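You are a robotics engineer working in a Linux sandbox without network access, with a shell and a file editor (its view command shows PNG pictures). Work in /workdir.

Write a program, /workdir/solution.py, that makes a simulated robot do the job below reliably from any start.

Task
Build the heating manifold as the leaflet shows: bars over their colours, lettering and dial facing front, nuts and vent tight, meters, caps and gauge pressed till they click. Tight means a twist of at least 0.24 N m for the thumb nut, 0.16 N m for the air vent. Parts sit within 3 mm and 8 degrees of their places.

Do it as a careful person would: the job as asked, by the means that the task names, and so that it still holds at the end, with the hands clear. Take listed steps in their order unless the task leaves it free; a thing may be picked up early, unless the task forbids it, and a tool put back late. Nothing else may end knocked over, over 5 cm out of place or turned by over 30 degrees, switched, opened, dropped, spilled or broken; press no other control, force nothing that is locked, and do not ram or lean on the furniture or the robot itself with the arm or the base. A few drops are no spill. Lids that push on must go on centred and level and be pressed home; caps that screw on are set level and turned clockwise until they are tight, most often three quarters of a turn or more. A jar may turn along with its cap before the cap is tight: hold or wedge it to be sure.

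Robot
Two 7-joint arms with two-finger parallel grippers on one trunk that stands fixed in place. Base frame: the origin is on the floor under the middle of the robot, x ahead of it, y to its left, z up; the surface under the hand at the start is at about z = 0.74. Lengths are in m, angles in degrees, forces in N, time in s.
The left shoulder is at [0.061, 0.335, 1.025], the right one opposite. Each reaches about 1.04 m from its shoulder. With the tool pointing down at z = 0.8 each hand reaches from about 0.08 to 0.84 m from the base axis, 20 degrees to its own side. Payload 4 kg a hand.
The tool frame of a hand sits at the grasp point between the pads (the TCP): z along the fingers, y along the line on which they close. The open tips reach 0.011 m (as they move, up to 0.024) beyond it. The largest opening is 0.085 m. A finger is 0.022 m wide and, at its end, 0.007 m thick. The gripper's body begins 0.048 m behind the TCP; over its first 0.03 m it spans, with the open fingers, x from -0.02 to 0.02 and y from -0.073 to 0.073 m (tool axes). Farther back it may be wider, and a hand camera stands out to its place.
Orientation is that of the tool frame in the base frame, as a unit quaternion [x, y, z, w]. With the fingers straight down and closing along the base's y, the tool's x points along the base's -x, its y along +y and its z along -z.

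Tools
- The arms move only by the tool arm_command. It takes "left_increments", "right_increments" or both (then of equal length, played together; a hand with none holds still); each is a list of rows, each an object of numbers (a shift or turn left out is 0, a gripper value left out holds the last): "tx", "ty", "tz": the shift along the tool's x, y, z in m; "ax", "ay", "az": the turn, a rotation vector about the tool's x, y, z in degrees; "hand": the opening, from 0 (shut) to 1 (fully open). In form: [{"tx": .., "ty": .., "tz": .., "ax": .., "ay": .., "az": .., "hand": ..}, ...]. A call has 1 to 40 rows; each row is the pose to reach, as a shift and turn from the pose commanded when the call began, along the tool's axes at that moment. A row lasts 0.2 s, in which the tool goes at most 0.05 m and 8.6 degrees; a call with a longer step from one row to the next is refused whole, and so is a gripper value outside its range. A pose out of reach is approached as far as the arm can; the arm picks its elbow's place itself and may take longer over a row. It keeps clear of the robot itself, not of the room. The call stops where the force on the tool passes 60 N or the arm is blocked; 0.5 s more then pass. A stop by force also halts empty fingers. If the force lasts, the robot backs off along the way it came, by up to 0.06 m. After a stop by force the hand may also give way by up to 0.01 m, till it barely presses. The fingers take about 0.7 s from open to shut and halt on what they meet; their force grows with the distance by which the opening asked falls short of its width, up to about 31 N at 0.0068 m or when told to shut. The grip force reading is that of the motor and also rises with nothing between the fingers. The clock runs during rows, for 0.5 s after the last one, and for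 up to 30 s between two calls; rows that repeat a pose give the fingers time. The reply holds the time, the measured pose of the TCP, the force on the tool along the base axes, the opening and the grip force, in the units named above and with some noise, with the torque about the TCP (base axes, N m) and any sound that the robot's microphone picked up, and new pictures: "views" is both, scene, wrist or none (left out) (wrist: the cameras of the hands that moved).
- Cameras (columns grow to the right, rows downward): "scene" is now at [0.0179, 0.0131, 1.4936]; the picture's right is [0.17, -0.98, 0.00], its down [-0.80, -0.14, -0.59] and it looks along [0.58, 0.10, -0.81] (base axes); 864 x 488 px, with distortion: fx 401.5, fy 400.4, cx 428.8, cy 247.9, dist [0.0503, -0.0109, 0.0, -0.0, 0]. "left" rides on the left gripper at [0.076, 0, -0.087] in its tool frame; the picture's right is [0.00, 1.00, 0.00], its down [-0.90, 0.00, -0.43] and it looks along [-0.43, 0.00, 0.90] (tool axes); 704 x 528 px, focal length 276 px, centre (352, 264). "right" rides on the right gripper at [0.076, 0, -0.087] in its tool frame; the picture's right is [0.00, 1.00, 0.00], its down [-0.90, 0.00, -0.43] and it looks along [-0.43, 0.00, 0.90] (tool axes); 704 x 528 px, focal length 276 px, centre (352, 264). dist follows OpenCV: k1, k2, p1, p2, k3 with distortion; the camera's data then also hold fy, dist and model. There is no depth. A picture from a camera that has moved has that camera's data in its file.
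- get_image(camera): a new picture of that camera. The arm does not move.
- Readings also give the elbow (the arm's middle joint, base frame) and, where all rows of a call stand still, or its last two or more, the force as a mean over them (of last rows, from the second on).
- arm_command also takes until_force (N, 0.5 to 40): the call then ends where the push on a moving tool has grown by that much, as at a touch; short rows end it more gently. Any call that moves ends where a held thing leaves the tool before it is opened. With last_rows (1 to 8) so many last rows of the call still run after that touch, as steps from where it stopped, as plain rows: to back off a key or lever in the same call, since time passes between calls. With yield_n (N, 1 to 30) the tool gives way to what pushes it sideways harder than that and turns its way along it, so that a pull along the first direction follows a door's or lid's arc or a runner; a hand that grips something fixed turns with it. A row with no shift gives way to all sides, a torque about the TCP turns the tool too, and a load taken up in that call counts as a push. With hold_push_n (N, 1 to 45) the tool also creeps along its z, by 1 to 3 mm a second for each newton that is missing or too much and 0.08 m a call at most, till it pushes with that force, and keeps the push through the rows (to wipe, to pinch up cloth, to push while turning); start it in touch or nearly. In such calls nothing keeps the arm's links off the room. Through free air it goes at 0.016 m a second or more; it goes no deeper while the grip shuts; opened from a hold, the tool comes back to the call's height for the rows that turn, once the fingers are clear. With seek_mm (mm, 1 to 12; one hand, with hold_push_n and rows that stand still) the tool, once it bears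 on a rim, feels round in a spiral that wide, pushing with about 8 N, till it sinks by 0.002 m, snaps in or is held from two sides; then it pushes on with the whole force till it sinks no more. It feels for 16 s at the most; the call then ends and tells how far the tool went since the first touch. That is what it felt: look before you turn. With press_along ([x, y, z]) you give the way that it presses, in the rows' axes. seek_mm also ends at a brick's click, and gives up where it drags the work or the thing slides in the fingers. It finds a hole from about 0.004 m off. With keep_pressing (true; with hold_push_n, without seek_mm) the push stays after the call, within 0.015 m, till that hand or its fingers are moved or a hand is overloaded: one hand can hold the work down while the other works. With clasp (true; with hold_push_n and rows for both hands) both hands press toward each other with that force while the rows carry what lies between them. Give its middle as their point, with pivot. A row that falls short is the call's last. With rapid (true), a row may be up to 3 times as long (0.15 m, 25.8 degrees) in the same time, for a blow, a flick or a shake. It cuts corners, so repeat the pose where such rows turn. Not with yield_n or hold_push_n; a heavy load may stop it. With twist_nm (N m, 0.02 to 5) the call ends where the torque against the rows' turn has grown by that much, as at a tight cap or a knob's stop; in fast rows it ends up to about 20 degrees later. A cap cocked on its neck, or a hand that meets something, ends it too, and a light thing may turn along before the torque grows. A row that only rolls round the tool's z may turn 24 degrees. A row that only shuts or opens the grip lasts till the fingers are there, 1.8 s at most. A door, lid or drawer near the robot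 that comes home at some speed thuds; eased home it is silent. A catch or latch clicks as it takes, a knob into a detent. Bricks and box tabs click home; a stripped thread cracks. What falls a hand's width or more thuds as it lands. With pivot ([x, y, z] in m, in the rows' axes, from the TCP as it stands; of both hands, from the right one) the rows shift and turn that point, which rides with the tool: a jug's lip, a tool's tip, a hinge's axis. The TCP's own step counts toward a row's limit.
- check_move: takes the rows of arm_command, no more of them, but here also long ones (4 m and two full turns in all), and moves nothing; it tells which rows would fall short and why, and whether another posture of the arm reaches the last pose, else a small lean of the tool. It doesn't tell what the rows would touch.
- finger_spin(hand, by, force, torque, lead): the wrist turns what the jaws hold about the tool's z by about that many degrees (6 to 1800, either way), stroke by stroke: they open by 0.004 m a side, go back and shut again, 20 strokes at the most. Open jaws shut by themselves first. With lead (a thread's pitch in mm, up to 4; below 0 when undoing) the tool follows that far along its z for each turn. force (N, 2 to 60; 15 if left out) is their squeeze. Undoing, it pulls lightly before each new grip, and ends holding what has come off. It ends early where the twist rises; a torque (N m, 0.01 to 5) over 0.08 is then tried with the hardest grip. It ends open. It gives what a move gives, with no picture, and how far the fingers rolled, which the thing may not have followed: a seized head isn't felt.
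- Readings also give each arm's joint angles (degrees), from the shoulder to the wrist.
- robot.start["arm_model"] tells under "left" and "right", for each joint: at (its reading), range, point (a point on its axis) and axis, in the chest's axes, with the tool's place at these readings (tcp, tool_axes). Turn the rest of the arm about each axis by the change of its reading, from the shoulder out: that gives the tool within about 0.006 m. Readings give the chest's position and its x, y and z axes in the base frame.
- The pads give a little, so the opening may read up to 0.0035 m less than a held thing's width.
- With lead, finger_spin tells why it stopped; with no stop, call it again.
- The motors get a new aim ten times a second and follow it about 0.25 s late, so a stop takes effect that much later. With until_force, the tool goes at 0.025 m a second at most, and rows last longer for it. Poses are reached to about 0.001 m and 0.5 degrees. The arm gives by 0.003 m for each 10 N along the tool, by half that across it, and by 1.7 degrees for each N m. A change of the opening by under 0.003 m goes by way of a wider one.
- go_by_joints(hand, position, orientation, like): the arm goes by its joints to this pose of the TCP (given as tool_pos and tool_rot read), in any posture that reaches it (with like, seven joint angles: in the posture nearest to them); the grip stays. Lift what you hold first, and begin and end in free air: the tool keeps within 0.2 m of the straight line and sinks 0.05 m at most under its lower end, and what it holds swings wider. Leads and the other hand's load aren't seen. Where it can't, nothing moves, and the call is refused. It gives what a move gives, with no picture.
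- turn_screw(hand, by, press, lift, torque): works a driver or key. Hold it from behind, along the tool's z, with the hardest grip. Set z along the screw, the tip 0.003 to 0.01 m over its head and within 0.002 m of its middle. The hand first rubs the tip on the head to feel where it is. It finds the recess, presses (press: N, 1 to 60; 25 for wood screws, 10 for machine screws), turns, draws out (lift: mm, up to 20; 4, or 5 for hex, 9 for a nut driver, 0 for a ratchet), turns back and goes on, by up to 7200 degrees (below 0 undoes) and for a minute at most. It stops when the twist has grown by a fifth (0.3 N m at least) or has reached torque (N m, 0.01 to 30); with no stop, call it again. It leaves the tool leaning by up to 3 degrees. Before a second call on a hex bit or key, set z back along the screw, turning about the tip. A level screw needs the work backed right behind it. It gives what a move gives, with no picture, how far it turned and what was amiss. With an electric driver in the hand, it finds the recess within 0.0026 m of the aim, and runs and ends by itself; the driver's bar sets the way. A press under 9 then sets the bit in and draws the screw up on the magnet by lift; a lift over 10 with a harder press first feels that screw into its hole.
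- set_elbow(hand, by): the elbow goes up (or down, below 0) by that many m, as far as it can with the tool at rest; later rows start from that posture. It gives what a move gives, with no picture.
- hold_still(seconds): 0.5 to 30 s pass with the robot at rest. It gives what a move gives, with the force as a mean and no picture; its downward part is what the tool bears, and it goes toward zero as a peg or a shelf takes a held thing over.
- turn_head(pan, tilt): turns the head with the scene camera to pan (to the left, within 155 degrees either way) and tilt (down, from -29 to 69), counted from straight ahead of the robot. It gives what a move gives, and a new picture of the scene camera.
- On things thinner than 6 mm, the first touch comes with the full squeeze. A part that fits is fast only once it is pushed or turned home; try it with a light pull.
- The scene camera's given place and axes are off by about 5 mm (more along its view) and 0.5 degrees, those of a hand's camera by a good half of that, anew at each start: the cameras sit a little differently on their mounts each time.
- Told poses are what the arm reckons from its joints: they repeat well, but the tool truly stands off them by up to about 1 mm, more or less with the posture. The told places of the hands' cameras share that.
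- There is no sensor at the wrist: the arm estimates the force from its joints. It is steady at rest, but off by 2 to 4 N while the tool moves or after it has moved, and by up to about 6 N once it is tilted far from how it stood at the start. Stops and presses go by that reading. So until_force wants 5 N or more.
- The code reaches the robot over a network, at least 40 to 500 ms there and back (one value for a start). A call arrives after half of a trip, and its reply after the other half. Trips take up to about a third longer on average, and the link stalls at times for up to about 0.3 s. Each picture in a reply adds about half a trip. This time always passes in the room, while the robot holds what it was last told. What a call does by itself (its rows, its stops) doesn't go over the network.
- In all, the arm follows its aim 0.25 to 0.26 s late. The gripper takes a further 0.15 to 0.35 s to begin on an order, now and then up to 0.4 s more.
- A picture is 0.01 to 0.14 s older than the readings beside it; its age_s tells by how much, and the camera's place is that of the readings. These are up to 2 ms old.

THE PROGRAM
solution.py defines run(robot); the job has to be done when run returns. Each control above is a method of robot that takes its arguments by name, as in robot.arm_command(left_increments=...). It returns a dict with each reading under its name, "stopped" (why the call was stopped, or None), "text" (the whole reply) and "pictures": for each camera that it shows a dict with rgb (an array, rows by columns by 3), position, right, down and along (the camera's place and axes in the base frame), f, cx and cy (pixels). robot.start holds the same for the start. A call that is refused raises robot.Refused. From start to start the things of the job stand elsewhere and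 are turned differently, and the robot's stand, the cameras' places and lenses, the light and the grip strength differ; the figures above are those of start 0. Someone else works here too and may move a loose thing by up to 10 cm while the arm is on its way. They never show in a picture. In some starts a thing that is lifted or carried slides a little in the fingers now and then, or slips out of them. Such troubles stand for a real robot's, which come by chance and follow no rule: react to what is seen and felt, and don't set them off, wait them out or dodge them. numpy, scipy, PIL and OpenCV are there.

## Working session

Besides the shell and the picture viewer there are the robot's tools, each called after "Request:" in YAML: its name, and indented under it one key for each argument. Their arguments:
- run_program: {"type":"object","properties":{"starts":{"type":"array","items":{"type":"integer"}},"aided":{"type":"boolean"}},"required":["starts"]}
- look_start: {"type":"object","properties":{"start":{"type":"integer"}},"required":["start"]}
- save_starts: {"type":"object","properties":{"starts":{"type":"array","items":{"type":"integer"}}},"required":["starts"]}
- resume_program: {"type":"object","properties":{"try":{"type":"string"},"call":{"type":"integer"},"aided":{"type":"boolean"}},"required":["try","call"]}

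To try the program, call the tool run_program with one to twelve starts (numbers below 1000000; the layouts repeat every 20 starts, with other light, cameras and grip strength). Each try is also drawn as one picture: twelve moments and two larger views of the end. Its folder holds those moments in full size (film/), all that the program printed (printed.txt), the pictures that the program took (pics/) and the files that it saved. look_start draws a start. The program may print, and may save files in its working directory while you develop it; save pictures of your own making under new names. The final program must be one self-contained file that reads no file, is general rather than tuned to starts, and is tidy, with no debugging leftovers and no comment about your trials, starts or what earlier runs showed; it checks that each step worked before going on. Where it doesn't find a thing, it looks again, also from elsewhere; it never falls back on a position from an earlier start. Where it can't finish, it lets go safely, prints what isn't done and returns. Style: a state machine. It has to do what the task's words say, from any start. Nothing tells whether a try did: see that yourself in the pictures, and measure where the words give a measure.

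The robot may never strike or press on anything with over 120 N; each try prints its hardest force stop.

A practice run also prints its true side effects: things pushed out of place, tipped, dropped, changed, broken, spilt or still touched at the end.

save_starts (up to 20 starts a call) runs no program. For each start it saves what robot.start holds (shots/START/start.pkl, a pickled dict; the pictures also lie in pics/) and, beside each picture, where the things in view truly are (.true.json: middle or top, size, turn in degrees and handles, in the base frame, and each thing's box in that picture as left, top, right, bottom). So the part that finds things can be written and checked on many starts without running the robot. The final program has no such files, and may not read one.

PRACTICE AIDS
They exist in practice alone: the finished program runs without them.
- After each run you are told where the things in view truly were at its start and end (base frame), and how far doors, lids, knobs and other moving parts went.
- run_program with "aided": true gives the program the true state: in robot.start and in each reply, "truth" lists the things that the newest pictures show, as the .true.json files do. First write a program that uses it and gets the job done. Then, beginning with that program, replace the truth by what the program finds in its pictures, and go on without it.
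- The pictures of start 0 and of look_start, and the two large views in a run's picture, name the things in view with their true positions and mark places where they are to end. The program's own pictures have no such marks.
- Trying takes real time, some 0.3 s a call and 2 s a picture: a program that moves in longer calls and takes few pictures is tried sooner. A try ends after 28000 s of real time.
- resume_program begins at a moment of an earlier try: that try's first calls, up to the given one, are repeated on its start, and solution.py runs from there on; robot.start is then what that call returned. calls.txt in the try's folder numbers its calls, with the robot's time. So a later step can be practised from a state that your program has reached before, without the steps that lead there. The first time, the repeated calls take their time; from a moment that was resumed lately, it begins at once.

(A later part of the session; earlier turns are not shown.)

```bash
cd /workdir; ls; ls runs | tail -5; wc -l src/*.py dev/*.py
```

```text
dev
pics
runs
shots
solution.py
src
start0
008_start5
008_start7
009_start0
010_start0
011_start0
  166 src/a_geom.py
  132 src/b_parts.py
  177 src/c_vision.py
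  119 src/d_bench.py
  168 src/e_arm.py
   96 src/f_plan.py
  210 src/g_machine.py
   56 dev/ba.py
   29 dev/geo.py
    5 dev/h1.py
   72 dev/klib.py
   23 dev/lib.py
   32 dev/meas.py
    9 dev/mk.py
   28 dev/mlib.py
   13 dev/mont.py
   14 dev/sv.py
   40 dev/t1.py
   41 dev/t2.py
   41 dev/t3.py
   26 dev/t4.py
    8 dev/t5.py
   20 dev/t6.py
   23 dev/t7.py
   20 dev/t8.py
   16 dev/t9.py
   87 dev/tail.py
  101 dev/vis0.py
 1772 total
```

```bash
cd /workdir; cat src/a_geom.py src/b_parts.py
```

```text
import copy
import itertools
from dataclasses import dataclass
from functools import lru_cache

import cv2
import numpy as np
from scipy.spatial.transform import Rotation

# ----------------------------------------------------------------------------
# Poses. Lengths are in mm and angles in degrees; a pose is a 4 x 4 matrix.
# ----------------------------------------------------------------------------

inv = np.linalg.inv
norm = np.linalg.norm


def pose(x=0.0, y=0.0, z=0.0, yaw=0.0, pitch=0.0, roll=0.0):
    a, b, c = np.radians([yaw, pitch, roll])
    ca, sa, cb, sb, cc, sc = np.cos(a), np.sin(a), np.cos(b), np.sin(b), np.cos(c), np.sin(c)
    return np.array([[ca * cb, ca * sb * sc - sa * cc, ca * sb * cc + sa * sc, x],
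                     [sa * cb, sa * sb * sc + ca * cc, sa * sb * cc - ca * sc, y],
                     [-sb, cb * sc, cb * cc, z],
                     [0.0, 0.0, 0.0, 1.0]])


def frame(matrix, position):
    result = np.eye(4)
    result[:3, :3] = matrix
    result[:3, 3] = position
    return result


def carry(place, points):
    return np.asarray(points, float) @ place[:3, :3].T + place[:3, 3]


def raised(place, height):
    return pose(z=height) @ place


def wrap(angle):
    return (angle + 180.0) % 360.0 - 180.0


def heading(vector):
    return np.degrees(np.arctan2(vector[1], vector[0]))


def yaw_of(place):
    return heading(place[:2, 1]) - 90.0


def tilt_of(place):
    return np.degrees(np.arccos(np.clip(place[2, 2], -1.0, 1.0)))


def apart(a, b):
    """Level distance between two poses."""
    return norm(a[:2, 3] - b[:2, 3])


# ----------------------------------------------------------------------------
# Shapes: unions of convex prisms, for edge matching, hiding and clearance.
# ----------------------------------------------------------------------------

def circle(radius, x=0.0, y=0.0, sides=24, first=0.0):
    angles = np.radians(first + np.arange(sides) * 360.0 / sides)
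    return np.c_[x + radius * np.cos(angles), y + radius * np.sin(angles)]


def hexagon(across, x=0.0, y=0.0, first=0.0):
    return circle(across / np.sqrt(3.0), x, y, 6, first)


def rectangle(length, width, x=0.0, y=0.0):
    return np.array([[-1, -1], [1, -1], [1, 1], [-1, 1]]) * [length / 2, width / 2] + [x, y]


ALONG_X = frame([[0, 0, 1], [1, 0, 0], [0, 1, 0]], 0)   # outline in (y, z), drawn along x
ALONG_Y = frame([[1, 0, 0], [0, 0, -1], [0, 1, 0]], 0)  # outline in (x, z), drawn along -y


class Prism:
    """An outline drawn from `low` to `high`; `marks` are further outlines on its top."""

    def __init__(self, outline, low, high, marks=(), place=np.eye(4), step=2.5):
        outline = cv2.convexHull(np.float32(outline))[:, 0].astype(float)
        count = len(outline)
        sides = np.roll(outline, -1, 0) - outline
        normals = np.c_[sides[:, 1], -sides[:, 0], np.zeros(count)] / norm(sides, axis=1)[:, None]
        offsets = np.r_[(normals[:, :2] * outline).sum(1), high, -low]
        self.normals = np.r_[normals, [[0, 0, 1], [0, 0, -1]]] @ place[:3, :3].T
        self.offsets = offsets + self.normals @ place[:3, 3]
        self.corners = carry(place, [(*p, z) for p in outline for z in (low, high)])
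        top, bottom = count, count + 1
        lines = []
        for i, (a, b) in enumerate(zip(outline, np.roll(outline, -1, 0))):
            lines += [((*a, high), (*b, high), i, top, True), ((*a, low), (*b, low), i, bottom, True),
                      ((*a, low), (*a, high), i, (i - 1) % count, count <= 6)]
        for mark in marks:
            lines += [((*a, high), (*b, high), top, top, True) for a, b in zip(mark, np.roll(mark, -1, 0))]
        points, tangents, faces, creases = [], [], [], []
        for a, b, one, other, crease in lines:
            run = np.subtract(b, a)
            pieces = max(1, round(norm(run) / step))
            points.append(a + run * ((np.arange(pieces) + 0.5) / pieces)[:, None])
            tangents += [run / norm(run)] * pieces
            faces += [(one, other)] * pieces
            creases += [crease] * pieces
        self.points = carry(place, np.vstack(points))
        self.tangents = np.array(tangents) @ place[:3, :3].T
        self.faces, self.creases = np.array(faces), np.array(creases)

    def moved(self, place):
        other = copy.copy(self)
        other.normals = self.normals @ place[:3, :3].T
        other.offsets = self.offsets + other.normals @ place[:3, 3]
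        other.corners, other.points = carry(place, self.corners), carry(place, self.points)
        other.tangents = self.tangents @ place[:3, :3].T
        return other


class Shape:
    """`drawn` prisms give edges to match; `plain` ones only hide things and take up room."""

    def __init__(self, drawn, plain=()):
        self.drawn, self.plain = list(drawn), list(plain)
        self.prisms = prisms = self.drawn + self.plain
        self.normals = np.vstack([p.normals for p in prisms])
        self.offsets = np.concatenate([p.offsets for p in prisms])
        self.firsts = np.cumsum([0] + [len(p.offsets) for p in prisms[:-1]])
        self.corners = np.vstack([p.corners for p in prisms])
        self.skin = np.vstack([self.corners] + [p.points for p in prisms])
        self.radius = norm(self.corners, axis=1).max()

    def joined(self, other, place):
        return Shape(self.drawn + [p.moved(place) for p in other.drawn],
                     self.plain + [p.moved(place) for p in other.plain])

    def edges(self, eye):
        """Points and directions of the edges that show from `eye`."""
        points, tangents = [], []
        for prism in self.drawn:
            front = (prism.normals @ eye > prism.offsets)[prism.faces]
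            shown = (front[:, 0] ^ front[:, 1]) | (prism.creases & front.all(1))
            points.append(prism.points[shown])
            tangents.append(prism.tangents[shown])
        points, tangents = np.vstack(points), np.vstack(tangents)
        free = ~self.hides(eye, points, -0.15)
        return points[free], tangents[free]

    def hides(self, eye, points, margin):
        """Which of the points the shape, grown by `margin`, hides from `eye`."""
        slope = (points - eye) @ self.normals.T
        slope[slope == 0] = 1e-9
        share = (self.offsets + margin - self.normals @ eye) / slope
        enter = np.maximum.reduceat(np.where(slope < 0, share, 0.0), self.firsts, 1)
        leave = np.minimum.reduceat(np.where(slope > 0, share, 1.0), self.firsts, 1)
        return (np.maximum(enter, 0.0) < np.minimum(leave, 1.0)).any(1)

    def gap(self, points):
        """A lower bound of each point's distance from the shape; below 0 inside."""
        return np.maximum.reduceat(points @ self.normals.T - self.offsets, self.firsts, 1).min(1)


# ----------------------------------------------------------------------------
# The kit, its surroundings and the gripper. A thing's origin is the middle of its underside.
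# ----------------------------------------------------------------------------

BENCH_Z = 740.0
ROW_Y = 45.0             # the bars lie this far before and behind the bracket's middle
STUD_X = 125.0
PORT_X = (-78.0, -28.0, 22.0, 76.0)
CRADLE_Z = 42.0          # the bars' underside above the bench
STAND_Z = 28.0           # the same on their stand
RACK_Z = 5.0             # floor of the rack's holes
RACK_HOLES = [(x, y) for y in (32, -32) for x in (-90, -30, 30, 90)]


@dataclass(eq=False)
class Kind:
    name: str
    shape: Shape
    paint: list             # colours, each with points that show it
    repeat: float = 0.0     # it looks the same after this turn; 0 for a round thing
    width: float = 0.0      # between the fingers
    tip: float = 0.0        # height of the finger tips
    grips: range = range(0, 360, 15)   # yaws of the hand


@dataclass(eq=False)
class Thing:
    kind: Kind
    place: np.ndarray


def dots(xs, ys, zs):
    return np.array(list(itertools.product(xs, ys, zs)), float)


def hoops(radius, *heights):
    return np.array([(x, y, z) for z in heights for x, y in circle(radius, sides=8)])


def bracket_kind():
    stripes = [rectangle(220.3, 40.3, 0, side * ROW_Y) for side in (1, -1)]
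    prisms = [Prism(rectangle(298.5, 162.8), 2.5, 12, stripes, step=4)]
    for x in (STUD_X, -STUD_X):
        prisms += [Prism(circle(3.8, x, sides=12), 67.5, 97.7), Prism(hexagon(13.8, x, first=30), 12, 67.5)]
        for y in (ROW_Y, -ROW_Y):
            outlines = [rectangle(45.8, 28, y, 26)]
            post = np.array([(16.5, 12), (22.9, 12), (22.9, 60), (19.9, 60), (16.5, 50)])
            outlines += [post * [side, 1] + [y, 0] for side in (1, -1)]
            prisms += [Prism(outline, x - 8.9, x + 8.9, place=ALONG_X, step=4) for outline in outlines]
    along = np.linspace(-106, 106, 8)
    around = np.r_[dots(along, (-88, 88), [6]), dots((-157, 157), (-75, 75), [6]), dots((-157, 157), (-75, 75), [0])]
    paint = [("blue", dots(along, (29, 61), [12])), ("red", dots(along, (-29, -61), [12])),
             ("grey", np.r_[dots(along, (-20, 20), [12]), dots((-144, -115, 115, 144), (-76, -45, 45, 76), [12])]),
             ("bench", around)]
    return Kind("bracket", Shape(prisms), paint, 360)


def bar_kind(colour):
    prisms = [Prism(rectangle(272, 31.2), 0, 30.8, step=5)]
    for x, (outer, inner) in zip(PORT_X, [(12.9, 9.25)] * 3 + [(11.25, 6.8)]):
        prisms.append(Prism(circle(outer, x), 30.8, 43.3, [circle(inner, x)]))
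    for side in (1, -1):
        prisms.append(Prism(circle(20, 0, 15.8, 16), *sorted((side * 136, side * 145.4)), place=ALONG_X, step=6))
    shape = Shape(prisms, [Prism(rectangle(312, 26), 3, 28, step=8), Prism(rectangle(116, 16, -28), -20, 0, step=8)])
    paint = [(colour, dots((-130, -115, -100, -53, -3, 49, 100, 115, 130), (-11, 11), (6, 26))),
             ("brass", dots((-148, -141, 141, 148), (-9, 9), [20]))]
    return Kind(colour + " bar", shape, paint, 360, 32, 8, range(0, 360, 180))


def leaflet_kind():
    """The leaflet, from the middle of its foot, with the boxes and the walls that it stands among."""
    board = Prism([(0, 0), (150, 260), (150, 0)], -212, 212, place=ALONG_Y, step=12)
    room = [Prism(rectangle(200, 1400, 172), 0, 62, step=200), Prism(rectangle(100, 1400, 210), 0, 900, step=200),
            Prism(rectangle(1400, 100, -400, 675), 0, 900, step=200)]
    across = np.linspace(-205, 205, 20)
    beside = np.r_[dots([-7], across, [0]), dots((0, 10, 20, 30), (-222, 222), [0])]
    return Kind("leaflet", Shape([board], room), [("grey", dots([3], across, [5])), ("bench", beside)])


def rack_kind():
    shape = Shape([Prism(rectangle(240, 110), 0, 17, [circle(9.5, *hole) for hole in RACK_HOLES[4:7]], step=4)])
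    top = dots((-113, -60, 0, 60, 113), (-48, -10, 10, 48), [17])
    around = np.r_[dots((-130, 130), (-40, 0, 40), [8]), dots((-100, -50, 0, 50), (-65, 70), [8])]
    return Kind("rack", shape, [("wood", top), ("bench", around)], 180)


BRACKET, LEAFLET, RACK = bracket_kind(), leaflet_kind(), rack_kind()
RED_BAR, BLUE_BAR = bar_kind("red"), bar_kind("blue")
STAND = Kind("stand", Shape([], [Prism(rectangle(250, 140), 0, STAND_Z, step=8)]), [])
STRAP = Kind("strap", Shape([Prism(rectangle(135, 20), 5.7, 15.7, [circle(4.8, sides=12)])],
                            [Prism(rectangle(5.5, 20, x), 0, 5.7) for x in (-64.75, 64.75)]),
             [("grey", dots((-66, -63, -45, -20, 20, 45, 63, 66), (-7, 7), (3, 14)))], 180, 20, 3, range(0, 360, 180))
NUT = Kind("thumb nut", Shape([Prism(circle(15.5), 0, 17.7, [circle(4.26, sides=12)])]),
           [("grey", hoops(12, 3, 15))], 0, 31, 4)
INSERT = Kind("insert", Shape([Prism(circle(8.55, sides=16), 0, 12.7), Prism(hexagon(20), 12.7, 24, step=1.5)],
                              [Prism(circle(1.7, sides=6), 24, 30)]),
              [("brass", hoops(6.5, 4, 14, 22))], 60, 20, 14.5, range(30, 390, 60))
CAP = Kind("cap", Shape([Prism(circle(16.8), 0, 36.5)]), [("blue", hoops(13, 5, 20, 34))], 0, 33.6, 16)
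COLLAR = Kind("collar", Shape([Prism(circle(16.8), 0, 24, [circle(13.1)])]), [("red", hoops(15, 6, 14, 22))], 0, 33.6, 8)
METER = Kind("meter", Shape([Prism(circle(8.55, sides=16), 0, 12), Prism(hexagon(22), 12, 22, step=1.5),
                             Prism(circle(8, sides=16), 22, 60)]),
             [("grey", hoops(5, 36, 46, 56))], 60, 16, 23.5)
VENT = Kind("air vent", Shape([Prism(circle(6.3, sides=12), 0, 12), Prism(circle(14), 21, 55),
                               Prism(circle(3.6, sides=12), 55, 63.5)], [Prism(circle(10, sides=12), 12, 21)]),
            [("brass", hoops(11, 25, 38, 51))], 0, 28, 31)
GAUGE = Kind("gauge", Shape([Prism(circle(6.3, sides=12), 0, 12), Prism(circle(21.5, 0, 48), -11, 11, place=ALONG_Y)],
                            [Prism(circle(9, sides=12), 12, 28)]),
             [("grey", dots((-13, 0, 13), (-7, 7), (36, 48, 60)))], 360, 22, 38, range(0, 360, 180))


def gripper_tip(width):
    """How far the finger tips reach beyond the TCP at this opening."""
    return np.sqrt(57.15 ** 2 - (width / 2 - 5.4) ** 2) - 32.9


@lru_cache(maxsize=None)
def gripper_shape(width, whole=True):
    """The fingers and the palm; the whole of it includes the wrist and the camera."""
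    tip, y = gripper_tip(width), width / 2
    prisms = [Prism(rectangle(40, 80), -100, -47, step=12)]
    if whole:
        prisms += [Prism(circle(42, sides=8), -260, -97, step=30), Prism(rectangle(36, 32, 82), -120, -81, step=12),
                   Prism(rectangle(70, 110, 45), -220, -128, step=30)]
    for side in (1, -1):
        for half, outline in ((11, [(y, tip), (y + 7, tip), (y + 7, tip - 38), (y, tip - 38)]),
                              (8, [(y + 7, tip - 6), (y + 13, tip - 6), (y + 13, tip - 42), (y + 7, tip - 42)]),
                              (14, [(y, tip - 37), (y + 14, tip - 38), (y + 31, tip - 45), (69, tip - 100), (y, -70)]),
                              (19.5, [(y + 1, tip - 44), (y + 12, tip - 44), (22, -85), (6, -85)])):
            prisms.append(Prism(np.array(outline) * [side, 1], -half, half, place=ALONG_X, step=8))
    return Shape([], prisms)
```

```bash
cd /workdir; cat src/c_vision.py src/d_bench.py
```

```text
# ----------------------------------------------------------------------------
# Pictures: finding things by their colours and fitting shapes to their edges
# ----------------------------------------------------------------------------

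def camera_place(picture):
    axes = Rotation.from_matrix(np.array([picture["right"], picture["down"], picture["along"]]).T)
    return frame(axes.as_matrix(), 1000 * np.array(picture["position"]))


class View:
    """A picture, the place of its camera, and the shapes that stand in the way, each with its pose."""

    def __init__(self, picture, place, blockers=(), bench_tint=None):
        self.place, self.blockers = place, list(blockers)
        self.focal = np.array([picture["f"], picture.get("fy", picture["f"])])
        self.centre = np.array([picture["cx"], picture["cy"]]) - 0.5
        self.dist = np.array(picture.get("dist", np.zeros(5)), float)
        rgb = np.float32(picture["rgb"])
        self.size = np.array(rgb.shape[1::-1])
        self.lab = cv2.GaussianBlur(cv2.cvtColor(rgb / 255, cv2.COLOR_RGB2Lab), (0, 0), 0.6)
        logs = np.log(cv2.GaussianBlur(rgb, (0, 0), 0.7) + 4)
        tints = logs[..., ::2] - logs[..., 1:2]
        if bench_tint is None:
            pixels, shown = self.sees(carry(inv(place), dots(range(280, 700, 10), range(-500, 500, 10), [BENCH_Z])))
            bench_tint = np.median(self.read(tints, pixels[shown]), 0)
        self.bench_tint = bench_tint
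        red, blue = np.moveaxis(tints - bench_tint, 2, 0)
        self.colours = {"bench": (abs(red) < 0.07) & (abs(blue) < 0.11),
                        "wood": (red > 0.06) & (red < 0.35) & (blue < 0.0),
                        "grey": (red < 0.03) & (red > -0.3) & (blue > 0.11) & (blue < 0.5),
                        "blue": (blue > 0.5) | (red < -0.3) & (blue > 0.3),
                        "red": (red > 0.3) & (blue > -0.2),
                        "brass": blue < -0.25}

    def read(self, image, pixels):
        columns, rows = np.moveaxis(np.clip(np.rint(pixels), 0, self.size - 1).astype(int), -1, 0)
        return image[rows, columns]

    def pixels(self, points):
        """Pixels of points given in the camera's frame."""
        flat = points[..., :2] / np.maximum(points[..., 2:], 1.0)
        if self.dist.any():
            r2 = np.minimum((flat ** 2).sum(-1, keepdims=True), 4.0)
            flat = flat * (1 + r2 * (self.dist[0] + r2 * (self.dist[1] + r2 * self.dist[4])))
        return self.centre + self.focal * flat

    def project(self, points):
        return self.pixels(carry(inv(self.place), points))

    def sees(self, points, blockers=()):
        """Pixels of points given in the camera's frame, and which of them are in plain sight."""
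        pixels = self.pixels(points)
        shown = (points[:, 2] > 10) & (pixels > 3).all(1) & (pixels < self.size - 4).all(1)
        for shape, place in self.blockers + list(blockers):
            relative = inv(place) @ self.place
            shown[shown] = ~shape.hides(relative[:3, 3], carry(relative, points[shown]), 1.0)
        return pixels, shown

    def cover(self, shapes, grown=0):
        """The pixels that the shapes cover, grown by so many pixels."""
        mask = np.zeros(self.size[::-1], np.uint8)
        for shape, place in shapes:
            for prism in shape.prisms:
                corners = carry(inv(self.place) @ place, prism.corners)
                if corners[:, 2].min() > 5:
                    cv2.fillConvexPoly(mask, cv2.convexHull(np.int32(np.rint(self.pixels(corners)))), 1)
        return cv2.dilate(mask, cv2.getStructuringElement(cv2.MORPH_ELLIPSE, (2 * grown + 1,) * 2)) > 0

    def clear(self, shapes=()):
        """The pixels that neither the hands nor these shapes cover."""
        mask = ~self.cover(self.blockers, 4) & ~self.cover(shapes, 2)
        mask[[0, -1]] = mask[:, [0, -1]] = False
        return mask

    def outline(self, shape, relative, blockers=()):
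        """The visible edge points of a shape at `relative` to the camera, their pixels and normals."""
        points, tangents = shape.edges(inv(relative)[:3, 3])
        pixels, shown = self.sees(carry(relative, points), blockers)
        points, tangents, pixels = points[shown], tangents[shown], pixels[shown]
        run = self.pixels(carry(relative, points + 0.5 * tangents)) - pixels
        return points, pixels, run[:, ::-1] * [1, -1] / np.maximum(norm(run, axis=1), 1e-9)[:, None]

    def nearest_edges(self, pixels, normals, reach):
        """How far along each normal the picture has an edge, and how clear it is (0 to 1)."""
        steps = np.arange(-reach - 1, reach + 1.01, 0.5)
        spots = np.float32(pixels[:, None] + steps[None, :, None] * normals[:, None])
        profile = cv2.remap(self.lab, spots, None, cv2.INTER_LINEAR, borderMode=cv2.BORDER_REPLICATE)
        slope = norm(profile[:, 2:] - profile[:, :-2], axis=2)
        middle, steps = slope[:, 1:-1], steps[2:-2]
        peak = (middle >= slope[:, :-2]) & (middle >= slope[:, 2:])
        best = np.argmax(peak * middle * np.exp(-(steps / reach) ** 2), 1)
        rows = np.arange(len(best))
        a, b, c = slope[rows, best], slope[rows, best + 1], slope[rows, best + 2]
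        offsets = steps[best] + 0.25 * (a - c) / np.minimum(a - 2 * b + c, -1e-6)
        return np.clip(offsets, -reach, reach), peak[rows, best] * b * b / (b * b + 9)


def align(shape, terms, spread, reaches, blockers=()):
    """Fit unknowns x so that the shape's edges lie on those of the pictures.

    Each term is a view and a function of x that gives the shape's pose in its camera's frame.
    Returns x and the share of the edges that found a match.
    """
    x, weights = np.zeros(len(spread)), 1 / np.maximum(spread, 1e-4) ** 2
    for reach in reaches:
        slopes, offsets, clear = [], [], []
        for view, relative in terms:
            points, pixels, normals = view.outline(shape, relative(x), blockers)
            if len(points):
                offset, clearness = view.nearest_edges(pixels, normals, reach)
                shifts = [view.pixels(carry(relative(x + 0.01 * unit), points)) - pixels for unit in np.eye(len(x))]
                slopes.append((np.array(shifts) * normals).sum(2).T / 0.01)
                offsets.append(offset)
                clear.append(clearness)
        if sum(map(len, offsets)) < 12:
            return x, 0.0
        trust = np.concatenate([each * min(1, 50 / len(each)) for each in clear])
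        slopes, offsets, clear = np.vstack(slopes), np.concatenate(offsets), np.concatenate(clear)
        step = np.zeros(len(x))
        for _ in range(6):
            weighted = slopes.T * (trust / (1 + ((offsets - slopes @ step) / (0.3 * reach)) ** 2))
            step = np.linalg.solve(weighted @ slopes + np.diag(weights), weighted @ offsets - weights * x)
        x = x + step
    return x, np.mean(clear * (np.abs(offsets - slopes @ step) < 1.2))


def fit(views, shape, place, spread=(5, 5, 0, 5), reaches=(4, 3, 2, 1.5, 1.5), blockers=()):
    """The pose near `place` at which the shape matches best, and how well.

    `spread` tells how unsure x, y, z, yaw, pitch and roll are, in the shape's own axes.
    """
    terms = [(view, lambda x, start=inv(view.place) @ place: start @ pose(*x)) for view in views]
    x, quality = align(shape, terms, spread, reaches, blockers)
    return place @ pose(*x), quality


def colour_share(sights, colour, points):
    """For each row of points, the share that has this colour; a sight is a view and its clear pixels."""
    seen = hits = 0
    for view, clear in sights:
        pixels = view.project(points)
        shown = view.read(clear, pixels)
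        seen, hits = seen + shown.sum(-1), hits + (shown & view.read(view.colours[colour], pixels)).sum(-1)
    return hits / np.maximum(seen, 0.6 * points.shape[-2])


def candidates(sights, kind, rests, spots, least):
    """The best poses of a kind by its colours, trying each resting pose at each spot."""
    found = []
    for rest in rests:
        chosen, scores = spots, 0
        for number, (colour, points) in enumerate(kind.paint):
            points = carry(rest, points)
            if number == 0:
                chosen = chosen[colour_share(sights, colour, chosen[:, None] + points[::5]) > least / 2]
            scores = scores + colour_share(sights, colour, chosen[:, None] + points) / len(kind.paint)
        found += [(score, pose(*spot) @ rest) for score, spot in zip(scores, chosen) if score >= least]
    found.sort(key=lambda entry: -entry[0])
    result = []
    for _, place in found:
        if all(apart(place, other) > 0.7 * kind.shape.radius for other in result):
            result.append(place)
    return result


def stands_out(view, clear, kind, place):
    """How well the kind at this pose matches a patch of its colour with bare bench around it (0 to 1)."""
    scale = view.focal[0] / norm(place[:3, 3] - view.place[:3, 3])
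    inner, outer = (view.cover([(kind.shape, place)], int(grown)) for grown in (1.5 + scale, 3 + 3.5 * scale))
    ring = outer & ~inner
    bare = (ring & clear & view.colours["bench"]).sum() / max((ring & clear).sum(), 0.5 * ring.sum(), 1)
    colour, points = kind.paint[0]
    points = carry(place, points)[None]
    body = colour_share([(view, clear)], colour, points) + 1 - colour_share([(view, clear)], "bench", points)
    return min(bare, body[0] / 2)


# ----------------------------------------------------------------------------
# What stands on the bench
# ----------------------------------------------------------------------------

class Setback(Exception):
    """A step did not go as planned."""


SCATTERED = (STRAP, NUT, INSERT, CAP, COLLAR)
RACKED = dict(zip(RACK_HOLES[:4] + RACK_HOLES[7:], (METER, METER, METER, GAUGE, VENT)))


def turns(kind, step, z=0.0):
    return [pose(z=z, yaw=yaw) for yaw in np.arange(0, kind.repeat or 1, step)]


def grid(step):
    return dots(range(200, 1000, step), range(-750, 750, step), [BENCH_Z])


def best_fit(views, shape, places, *arguments):
    return max((fit(views, shape, place, *arguments) for place in places), key=lambda result: result[1])


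class Bench:
    def __init__(self, leaflet, bracket):
        self.leaflet, self.bracket = Thing(LEAFLET, leaflet), Thing(BRACKET, bracket)
        self.manifold = [self.bracket]     # the bracket and all that is fitted to it
        self.holders = []                  # the rack and the bars' stand
        self.stock = []                    # parts that wait in those
        self.loose = []                    # parts on the bare bench

    def shapes(self, *without):
        things = self.manifold + self.holders + self.stock + self.loose
        return [(thing.kind.shape, thing.place) for thing in things if thing not in without]

    def ceiling(self):
        return max(carry(place, shape.corners)[:, 2].max() for shape, place in self.shapes())

    def remove(self, thing):
        for group in (self.manifold, self.stock, self.loose):
            if thing in group:
                group.remove(thing)

    def floor(self, step):
        """Spots of the bench that the leaflet, the boxes and the walls leave free."""
        spots = dots(range(-600, 76, step), range(-590, 612, step), [0])
        return carry(self.leaflet.place, spots[(spots[:, 0] < -8) | (abs(spots[:, 1]) > 218)])

    def find_large(self, views, kind, z=0.0, shape=None):
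        """The pose of a bar or of the rack, or None."""
        known = [(thing.kind.shape, thing.place) for thing in self.manifold]
        sights = [(view, view.clear(known + [(Shape(LEAFLET.shape.drawn), self.leaflet.place)])) for view in views]
        for place in candidates(sights, kind, turns(kind, 5, z)[:36], self.floor(7), 0.6)[:2]:
            nearest = min(views, key=lambda view: apart(view.place, place))
            place, quality = best_fit([nearest], shape or kind.shape, [place, place @ pose(yaw=180)],
                                      (6, 6, 0, 3), (8, 6, 4, 3, 2, 1.5, 1.5), known)
            if quality > 0.55:
                return place

    def find_stock(self, views):
        """Find the bars on their stand and the rack with its parts; tells whether all were found."""
        slots = [(kind, pose(*hole, RACK_Z, 30 * (kind is METER))) for hole, kind in RACKED.items()]
        full_rack = RACK.shape
        for kind, slot in slots:
            full_rack = full_rack.joined(kind.shape, slot)
        red, blue = (self.find_large(views, kind, STAND_Z) for kind in (RED_BAR, BLUE_BAR))
        rack = self.find_large(views, RACK, shape=full_rack)
        if red is None or blue is None or rack is None:
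            return False
        self.holders = [Thing(RACK, rack), Thing(STAND, pose(*(red + blue)[:2, 3] / 2, BENCH_Z, yaw_of(red)))]
        self.stock = [Thing(RED_BAR, red), Thing(BLUE_BAR, blue)] + [Thing(kind, rack @ slot) for kind, slot in slots]
        return True

    def notice(self, view):
        """Bring the list of loose parts up to date with a picture."""
        known = self.shapes(*self.loose)
        clear = view.clear(known)
        for thing in list(self.loose):
            if colour_share([(view, clear)], "bench", carry(thing.place, thing.kind.paint[0][1])) > 0.8:
                self.loose.remove(thing)
        spots = self.floor(3)
        spots = spots[norm(spots - view.place[:3, 3], axis=1) < 520]
        busy = cv2.dilate(np.uint8(clear & ~view.colours["bench"]), np.ones((5, 5)))
        spots = spots[view.read(busy, view.project(spots + [0, 0, 15])) > 0]
        found = []
        for kind in SCATTERED:
            for place in candidates([(view, clear)], kind, turns(kind, 4 if kind is STRAP else 60), spots, 0.55)[:12]:
                whole = view.sees(carry(inv(view.place) @ place, kind.shape.corners))[1].mean() > 0.9
                if whole and stands_out(view, clear, kind, place) > 0.55:
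                    starts = [place @ pose(yaw=yaw) for yaw in ((0, 20, 40) if kind is INSERT else (0,))]
                    place, quality = best_fit([view], kind.shape, starts, (3, 3, 0, 10 * bool(kind.repeat)),
                                              (5, 4, 3, 2, 1.5), known)
                    distinct = stands_out(view, clear, kind, place)
                    if quality > 0.5 and distinct > 0.7 and quality + distinct > 1.4:
                        found.append((quality + distinct, Thing(kind, place)))
        fresh = []
        for _, thing in sorted(found, key=lambda entry: -entry[0]):
            if not any(overlap(thing, other) for other in fresh):
                fresh.append(thing)
        self.loose = [old for old in self.loose if not any(overlap(old, new) for new in fresh)] + fresh
        return fresh

    def gaps(self, shape, place, *without):
        """How far a shape at this pose stays from each thing near it."""
        gaps = [LEAFLET.shape.gap(carry(inv(self.leaflet.place) @ place, shape.skin)).min()]
        for other, where in self.shapes(*without):
            if apart(place, where) < other.radius + 170:
                relative = inv(where) @ place
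                gaps.append(min(other.gap(carry(relative, shape.skin)).min(),
                                shape.gap(carry(inv(relative), other.skin)).min()))
        return np.array(gaps)


def overlap(one, other):
    return one.kind.shape.gap(carry(inv(one.place) @ other.place, other.kind.shape.skin)).min() < 0 \
        or apart(one.place, other.place) < 15
```

```bash
cd /workdir; cat src/e_arm.py src/f_plan.py
```

```text
# ----------------------------------------------------------------------------
# The arms
# ----------------------------------------------------------------------------

DOWN = pose(pitch=180)   # fingers down; at yaw 0 the hand camera is on the robot's side
MOUNT = pose(76.3, 0, -86.5, pitch=-25.5) @ pose(yaw=90)   # the hand camera in the tool frame, as told
FULL_OPENING = 85.0
FARTHEST, NEAREST = 722.0, 270.0   # of the wrist from the shoulder


def tool_pose(x, y, z, yaw, lean=0.0, roll=0.0):
    """With a lean above 0 the fingers point away from the camera's side."""
    return pose(x, y, z, yaw, -lean, roll) @ DOWN


class Arm:
    def __init__(self, robot, side):
        self.robot, self.side = robot, side
        self.sign = 1 if side == "left" else -1
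        model = robot.start["arm_model"][side]
        chest = frame(np.array(robot.start["chest axes"]).T, 1000 * np.array(robot.start["chest position"]))
        self.shoulder, elbow, wrist, tcp = carry(chest, 1000 * np.array([*model["point"][1::2], model["tcp"]]))
        self.upper, self.fore, self.hand = norm(elbow - self.shoulder), norm(wrist - elbow), norm(tcp - wrist)
        self.mount, self.bench_tint, self.bench_z = MOUNT, None, BENCH_Z
        self.parked = False
        self.read(robot.start)

    def read(self, reply):
        self.reply = reply
        rotation = Rotation.from_quat(reply[self.side + "_tool_rot"])
        self.tool = frame(rotation.as_matrix(), 1000 * np.array(reply[self.side + "_tool_pos"]))
        self.width = 1000 * reply[self.side + "_gripper_width"]
        self.joints = reply[self.side + "_joint angles"]
        return reply

    def call(self, control, **arguments):
        try:
            return self.read(getattr(self.robot, control)(**arguments))
        except self.robot.Refused as refusal:
            raise Setback(f"{control} was refused: {refusal}")

    def view(self):
        """The hand camera's picture of the last reply."""
        picture = self.reply["pictures"][self.side]
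        tool = frame((camera_place(picture) @ inv(MOUNT))[:3, :3], self.tool[:3, 3])
        view = View(picture, tool @ self.mount, [(gripper_shape(round(self.width), False), tool)], self.bench_tint)
        self.bench_tint = view.bench_tint
        return view

    # -- reach

    def wrist(self, tool):
        return tool[:3, 3] - self.hand * tool[:3, 2] - self.shoulder

    def winding(self, tool):
        """The hand's yaw from the arm's plane, 0 to 360; the last joint's stop lies at 0."""
        return (yaw_of(tool) - heading(self.wrist(tool))) % 360

    def within_reach(self, tool, about=None):
        """The pose tilted about a point (the TCP) just enough to be reached, and that tilt."""
        about = tool[:3, 3] if about is None else about
        outward = pose(*about, heading(about - self.shoulder))
        for tilt in np.arange(0, 50, 0.25):
            tilted = outward @ pose(pitch=-tilt) @ inv(outward) @ tool
            if norm(self.wrist(tilted)) <= FARTHEST:
                break
        return tilted, tilt

    # -- motion

    def follow(self, poses, opening=None, **options):
        """Go through the poses, one row each."""
        while poses:
            rows = []
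            for tool in poses[:40]:
                step = inv(self.tool) @ tool
                turn = Rotation.from_matrix(step[:3, :3]).as_rotvec(degrees=True)
                if norm(turn) > 160:
                    break
                rows.append(dict(zip(("tx", "ty", "tz", "ax", "ay", "az"), map(float, [*step[:3, 3] / 1000, *turn]))))
                if opening is not None:
                    rows[-1]["hand"] = float(opening / FULL_OPENING)
            poses = poses[len(rows):]
            extras = {key: value for key, value in options.items() if key != "views" or not poses}
            self.parked = False
            if self.call("arm_command", **{self.side + "_increments": rows}, **extras)["stopped"]:
                break
        return self.reply

    def course(self, stops, speed):
        """Poses from here through the stops (x, y, z, yaw, lean, roll), easing in and out of each leg."""
        here = self.coordinates(self.tool, 180 - self.sign * self.joints[6])
        poses = []
        for stop in stops:
            change = stop - here
            rows = max(norm(change[:3]) / speed, norm(change[3:]) / 7.0)
            if rows > 0.02 or not poses and stop is stops[-1]:
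                paces = np.ones(int(np.ceil(rows + 0.8)))
                paces[[0, -1]] = 0.6
                poses += [tool_pose(*(here + share * change)) for share in np.cumsum(paces) / paces.sum()]
            here = stop
        return poses

    def coordinates(self, tool, winding=None):
        """x, y, z, yaw, lean and roll of a pose, with the yaw counted so as not to cross the joint's stop."""
        yaw, pitch, roll = Rotation.from_matrix((tool @ DOWN)[:3, :3]).as_euler("ZYX", degrees=True)
        near = heading(self.wrist(tool)) + (self.winding(tool) if winding is None else winding)
        return np.array([*tool[:3, 3], near + wrap(yaw - near), -pitch, roll])

    def travel(self, target, height, depth=1000.0, speed=42.0, **options):
        """Up to `height`, across and down to the target; it turns and crosses no deeper in than x = `depth`."""
        here, there = self.coordinates(self.tool, 180 - self.sign * self.joints[6]), self.coordinates(target)
        start, end = (np.r_[stop[:2], max(height, stop[2]), stop[3:]] for stop in (here, there))
        stops = [start] + [np.r_[min(depth, stop[0]), stop[1:]] for stop in (start, end)] + [end, there]
        poses = [self.within_reach(tool)[0] for tool in self.course(stops, speed)]
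        self.expect_free(self.follow(self.thinned(poses), **options))
        if norm((self.tool - poses[-1])[:3, 3]) > 5 or tilt_of(inv(self.tool) @ poses[-1]) > 3:
            raise Setback(f"the {self.side} arm fell short of its goal")

    def thinned(self, poses):
        """The same way with a further row wherever a step is too long for one."""
        result = [self.tool]
        for tool in poses:
            last = result[-1]
            turn = Rotation.from_matrix(last[:3, :3].T @ tool[:3, :3]).as_rotvec()
            count = int(max(np.degrees(norm(turn)) / 8.0, norm(tool[:3, 3] - last[:3, 3]) / 46.0)) + 1
            result += [frame(last[:3, :3] @ Rotation.from_rotvec(turn * k / count).as_matrix(),
                             last[:3, 3] + (tool[:3, 3] - last[:3, 3]) * k / count) for k in range(1, count + 1)]
        return result[1:]

    def line(self, target, speed=20.0, **options):
        """Straight to the target."""
        here = self.coordinates(self.tool, 180 - self.sign * self.joints[6])
        there = self.coordinates(target)
        there[3] = here[3] + wrap(there[3] - here[3])
        return self.follow(self.course([there], speed), **options)

    @staticmethod
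    def expect_free(reply):
        if reply["stopped"]:
            raise Setback(reply["stopped"])
        return reply

    def grip(self, opening, **options):
        return self.follow([self.tool], opening, **options)

    def raise_elbow(self):
        """Bring the elbow back above the line from shoulder to wrist, away from walls."""
        if abs(self.joints[2]) < 20:
            return
        wrist = self.wrist(self.tool)
        reach = norm(wrist)
        bend = np.degrees(np.arccos((reach ** 2 - self.upper ** 2 - self.fore ** 2) / (2 * self.upper * self.fore)))
        lift = np.degrees(np.arccos(wrist[2] / reach)
                          - np.arccos((reach ** 2 + self.upper ** 2 - self.fore ** 2) / (2 * reach * self.upper)))
        like = [-self.sign * heading(wrist), lift, 0, bend, 0, 180 - lift - bend,
                self.sign * (180 - self.winding(self.tool))]
        self.call("go_by_joints", hand=self.side, position=(self.tool[:3, 3] / 1000).tolist(),
                  orientation=Rotation.from_matrix(self.tool[:3, :3]).as_quat().tolist(), like=list(map(float, like)))

    def park(self, middle=0.0):
        """Wait high at the arm's own side, with open fingers."""
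        if not self.parked:
            self.travel(tool_pose(350, middle + self.sign * 400, BENCH_Z + 330, 180), BENCH_Z + 250, 700,
                        opening=FULL_OPENING)
            self.parked = True


# ----------------------------------------------------------------------------
# The leaflet's steps, and choosing an arm and a grip for each
# ----------------------------------------------------------------------------

@dataclass(eq=False)
class Job:
    name: str
    kind: Kind
    base: "Job"             # whose part carries this one; None for the bracket
    seat: np.ndarray        # in the frame of that part
    entry: float            # it may first touch this far above its seat
    clicks: bool = False
    twist: float = 0.0      # N m to which it is screwed tight
    thing: Thing = None     # the part, once it is in place


def leaflet_jobs():
    red = Job("red bar", RED_BAR, None, pose(0, -ROW_Y, CRADLE_Z), 22)
    blue = Job("blue bar", BLUE_BAR, None, pose(0, ROW_Y, CRADLE_Z), 22)
    studs, ports = list(enumerate((-STUD_X, STUD_X), 1)), list(enumerate(PORT_X[:3], 1))
    return [red, blue,
            *(Job(f"strap {n}", STRAP, None, pose(x, 0, 66, 90), 27) for n, x in studs),
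            *(Job(f"thumb nut {n}", NUT, None, pose(x, 0, 81.7), 17, twist=0.34) for n, x in studs),
            *(Job(f"insert {n}", INSERT, blue, pose(x, 0, 31, 30), 13) for n, x in ports),
            *(Job(f"cap {n}", CAP, blue, pose(x, 0, 32), 30, clicks=True) for n, x in ports),
            Job("air vent", VENT, blue, pose(PORT_X[3], 0, 32), 13, twist=0.24),
            *(Job(f"meter {n}", METER, red, pose(x, 0, 32, 30), 13, clicks=True) for n, x in ports),
            *(Job(f"collar {n}", COLLAR, red, pose(x, 0, 32), 60) for n, x in ports),
            Job("gauge", GAUGE, red, pose(PORT_X[3], 0, 32), 13, clicks=True)]


@dataclass(eq=False)
class Plan:
    cost: float
    arm: Arm
    grip: np.ndarray        # the tool in the part's frame
    turn: float = 0.0       # of the part about its own axis at its goal


SLACK = 14.0                # the fingers open this much wider than the part


def grip_pose(kind, yaw, lean):
    """The tool's pose in the part's frame; it leans about the line on which the fingers close."""
    inset, slant = 4.0, np.radians(abs(lean))
    pinch = kind.tip + 11 * np.sin(slant) + inset * np.cos(slant)
    return tool_pose(0, 0, pinch, yaw, lean) @ pose(z=inset - gripper_tip(kind.width))


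def squeezed(held, grip):
    """The pose in the tool's frame that a part takes as the fingers centre and square it."""
    pinch = np.array([0, 0, carry(grip, [0, 0, 19])[2]])
    turn = Rotation.align_vectors([[0, 1, 0]], [held[:3, :3] @ grip[:3, 1]])[0].as_matrix() @ held[:3, :3]
    return frame(turn, carry(held, pinch) * [1, 0, 1] - turn @ pinch)


def posture_cost(arm, tool, rise, most_tilt):
    """How awkward a pose is for an arm that must also reach `rise` higher; infinite if it cannot."""
    winding, across = arm.winding(tool), max(0.0, -arm.sign * tool[1, 3])
    if not 35 <= winding <= 325 or across > 270 or norm(arm.wrist(tool)) < NEAREST:
        return np.inf
    tilt = arm.within_reach(raised(tool, rise))[1] / most_tilt
    return np.inf if tilt > 1 else 20 * tilt + 80 * tilt ** 2 + ((winding - 180) / 60) ** 2 + (across / 100) ** 2


def crowding_cost(bench, kind, tool, *without):
    gaps = bench.gaps(gripper_shape(round(kind.width + SLACK)), tool, *without)
    return np.inf if gaps.min() < 1 else 0.5 * (np.maximum(9 - gaps, 0) ** 2).sum()


def plan_move(bench, arms, thing, goal, entry, leans=(0, 10, 20, 30)):
    """The best arm and grip to take a thing and set it down at the goal, or None."""
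    kind = thing.kind

    @lru_cache(maxsize=None)
    def crowding(at_goal, yaw, lean):
        return crowding_cost(bench, kind, (goal if at_goal else thing.place) @ grip_pose(kind, yaw, lean), thing)

    @lru_cache(maxsize=None)
    def cost(arm, at_goal, yaw, lean):
        place, rise, most_tilt = (goal, entry, 3.5) if at_goal else (thing.place, 15, 8)
        posture = posture_cost(arm, place @ grip_pose(kind, yaw, lean), rise, most_tilt)
        return posture + crowding(at_goal, yaw, lean) if posture < best.cost else np.inf

    best = Plan(np.inf, None, None)
    for slant in leans:
        for lean, arm, yaw in itertools.product({slant, -slant}, arms, kind.grips):
            first = 0.06 * slant ** 2
            if first < best.cost and (first := first + cost(arm, False, yaw, lean)) < best.cost:
                for turn in range(0, 360, int(kind.repeat) or 15):
                    total = first + cost(arm, True, (yaw + turn) % 360, lean)
                    if total < best.cost:
                        best = Plan(total, arm, grip_pose(kind, yaw, lean), turn)
    return best if best.arm else None
```

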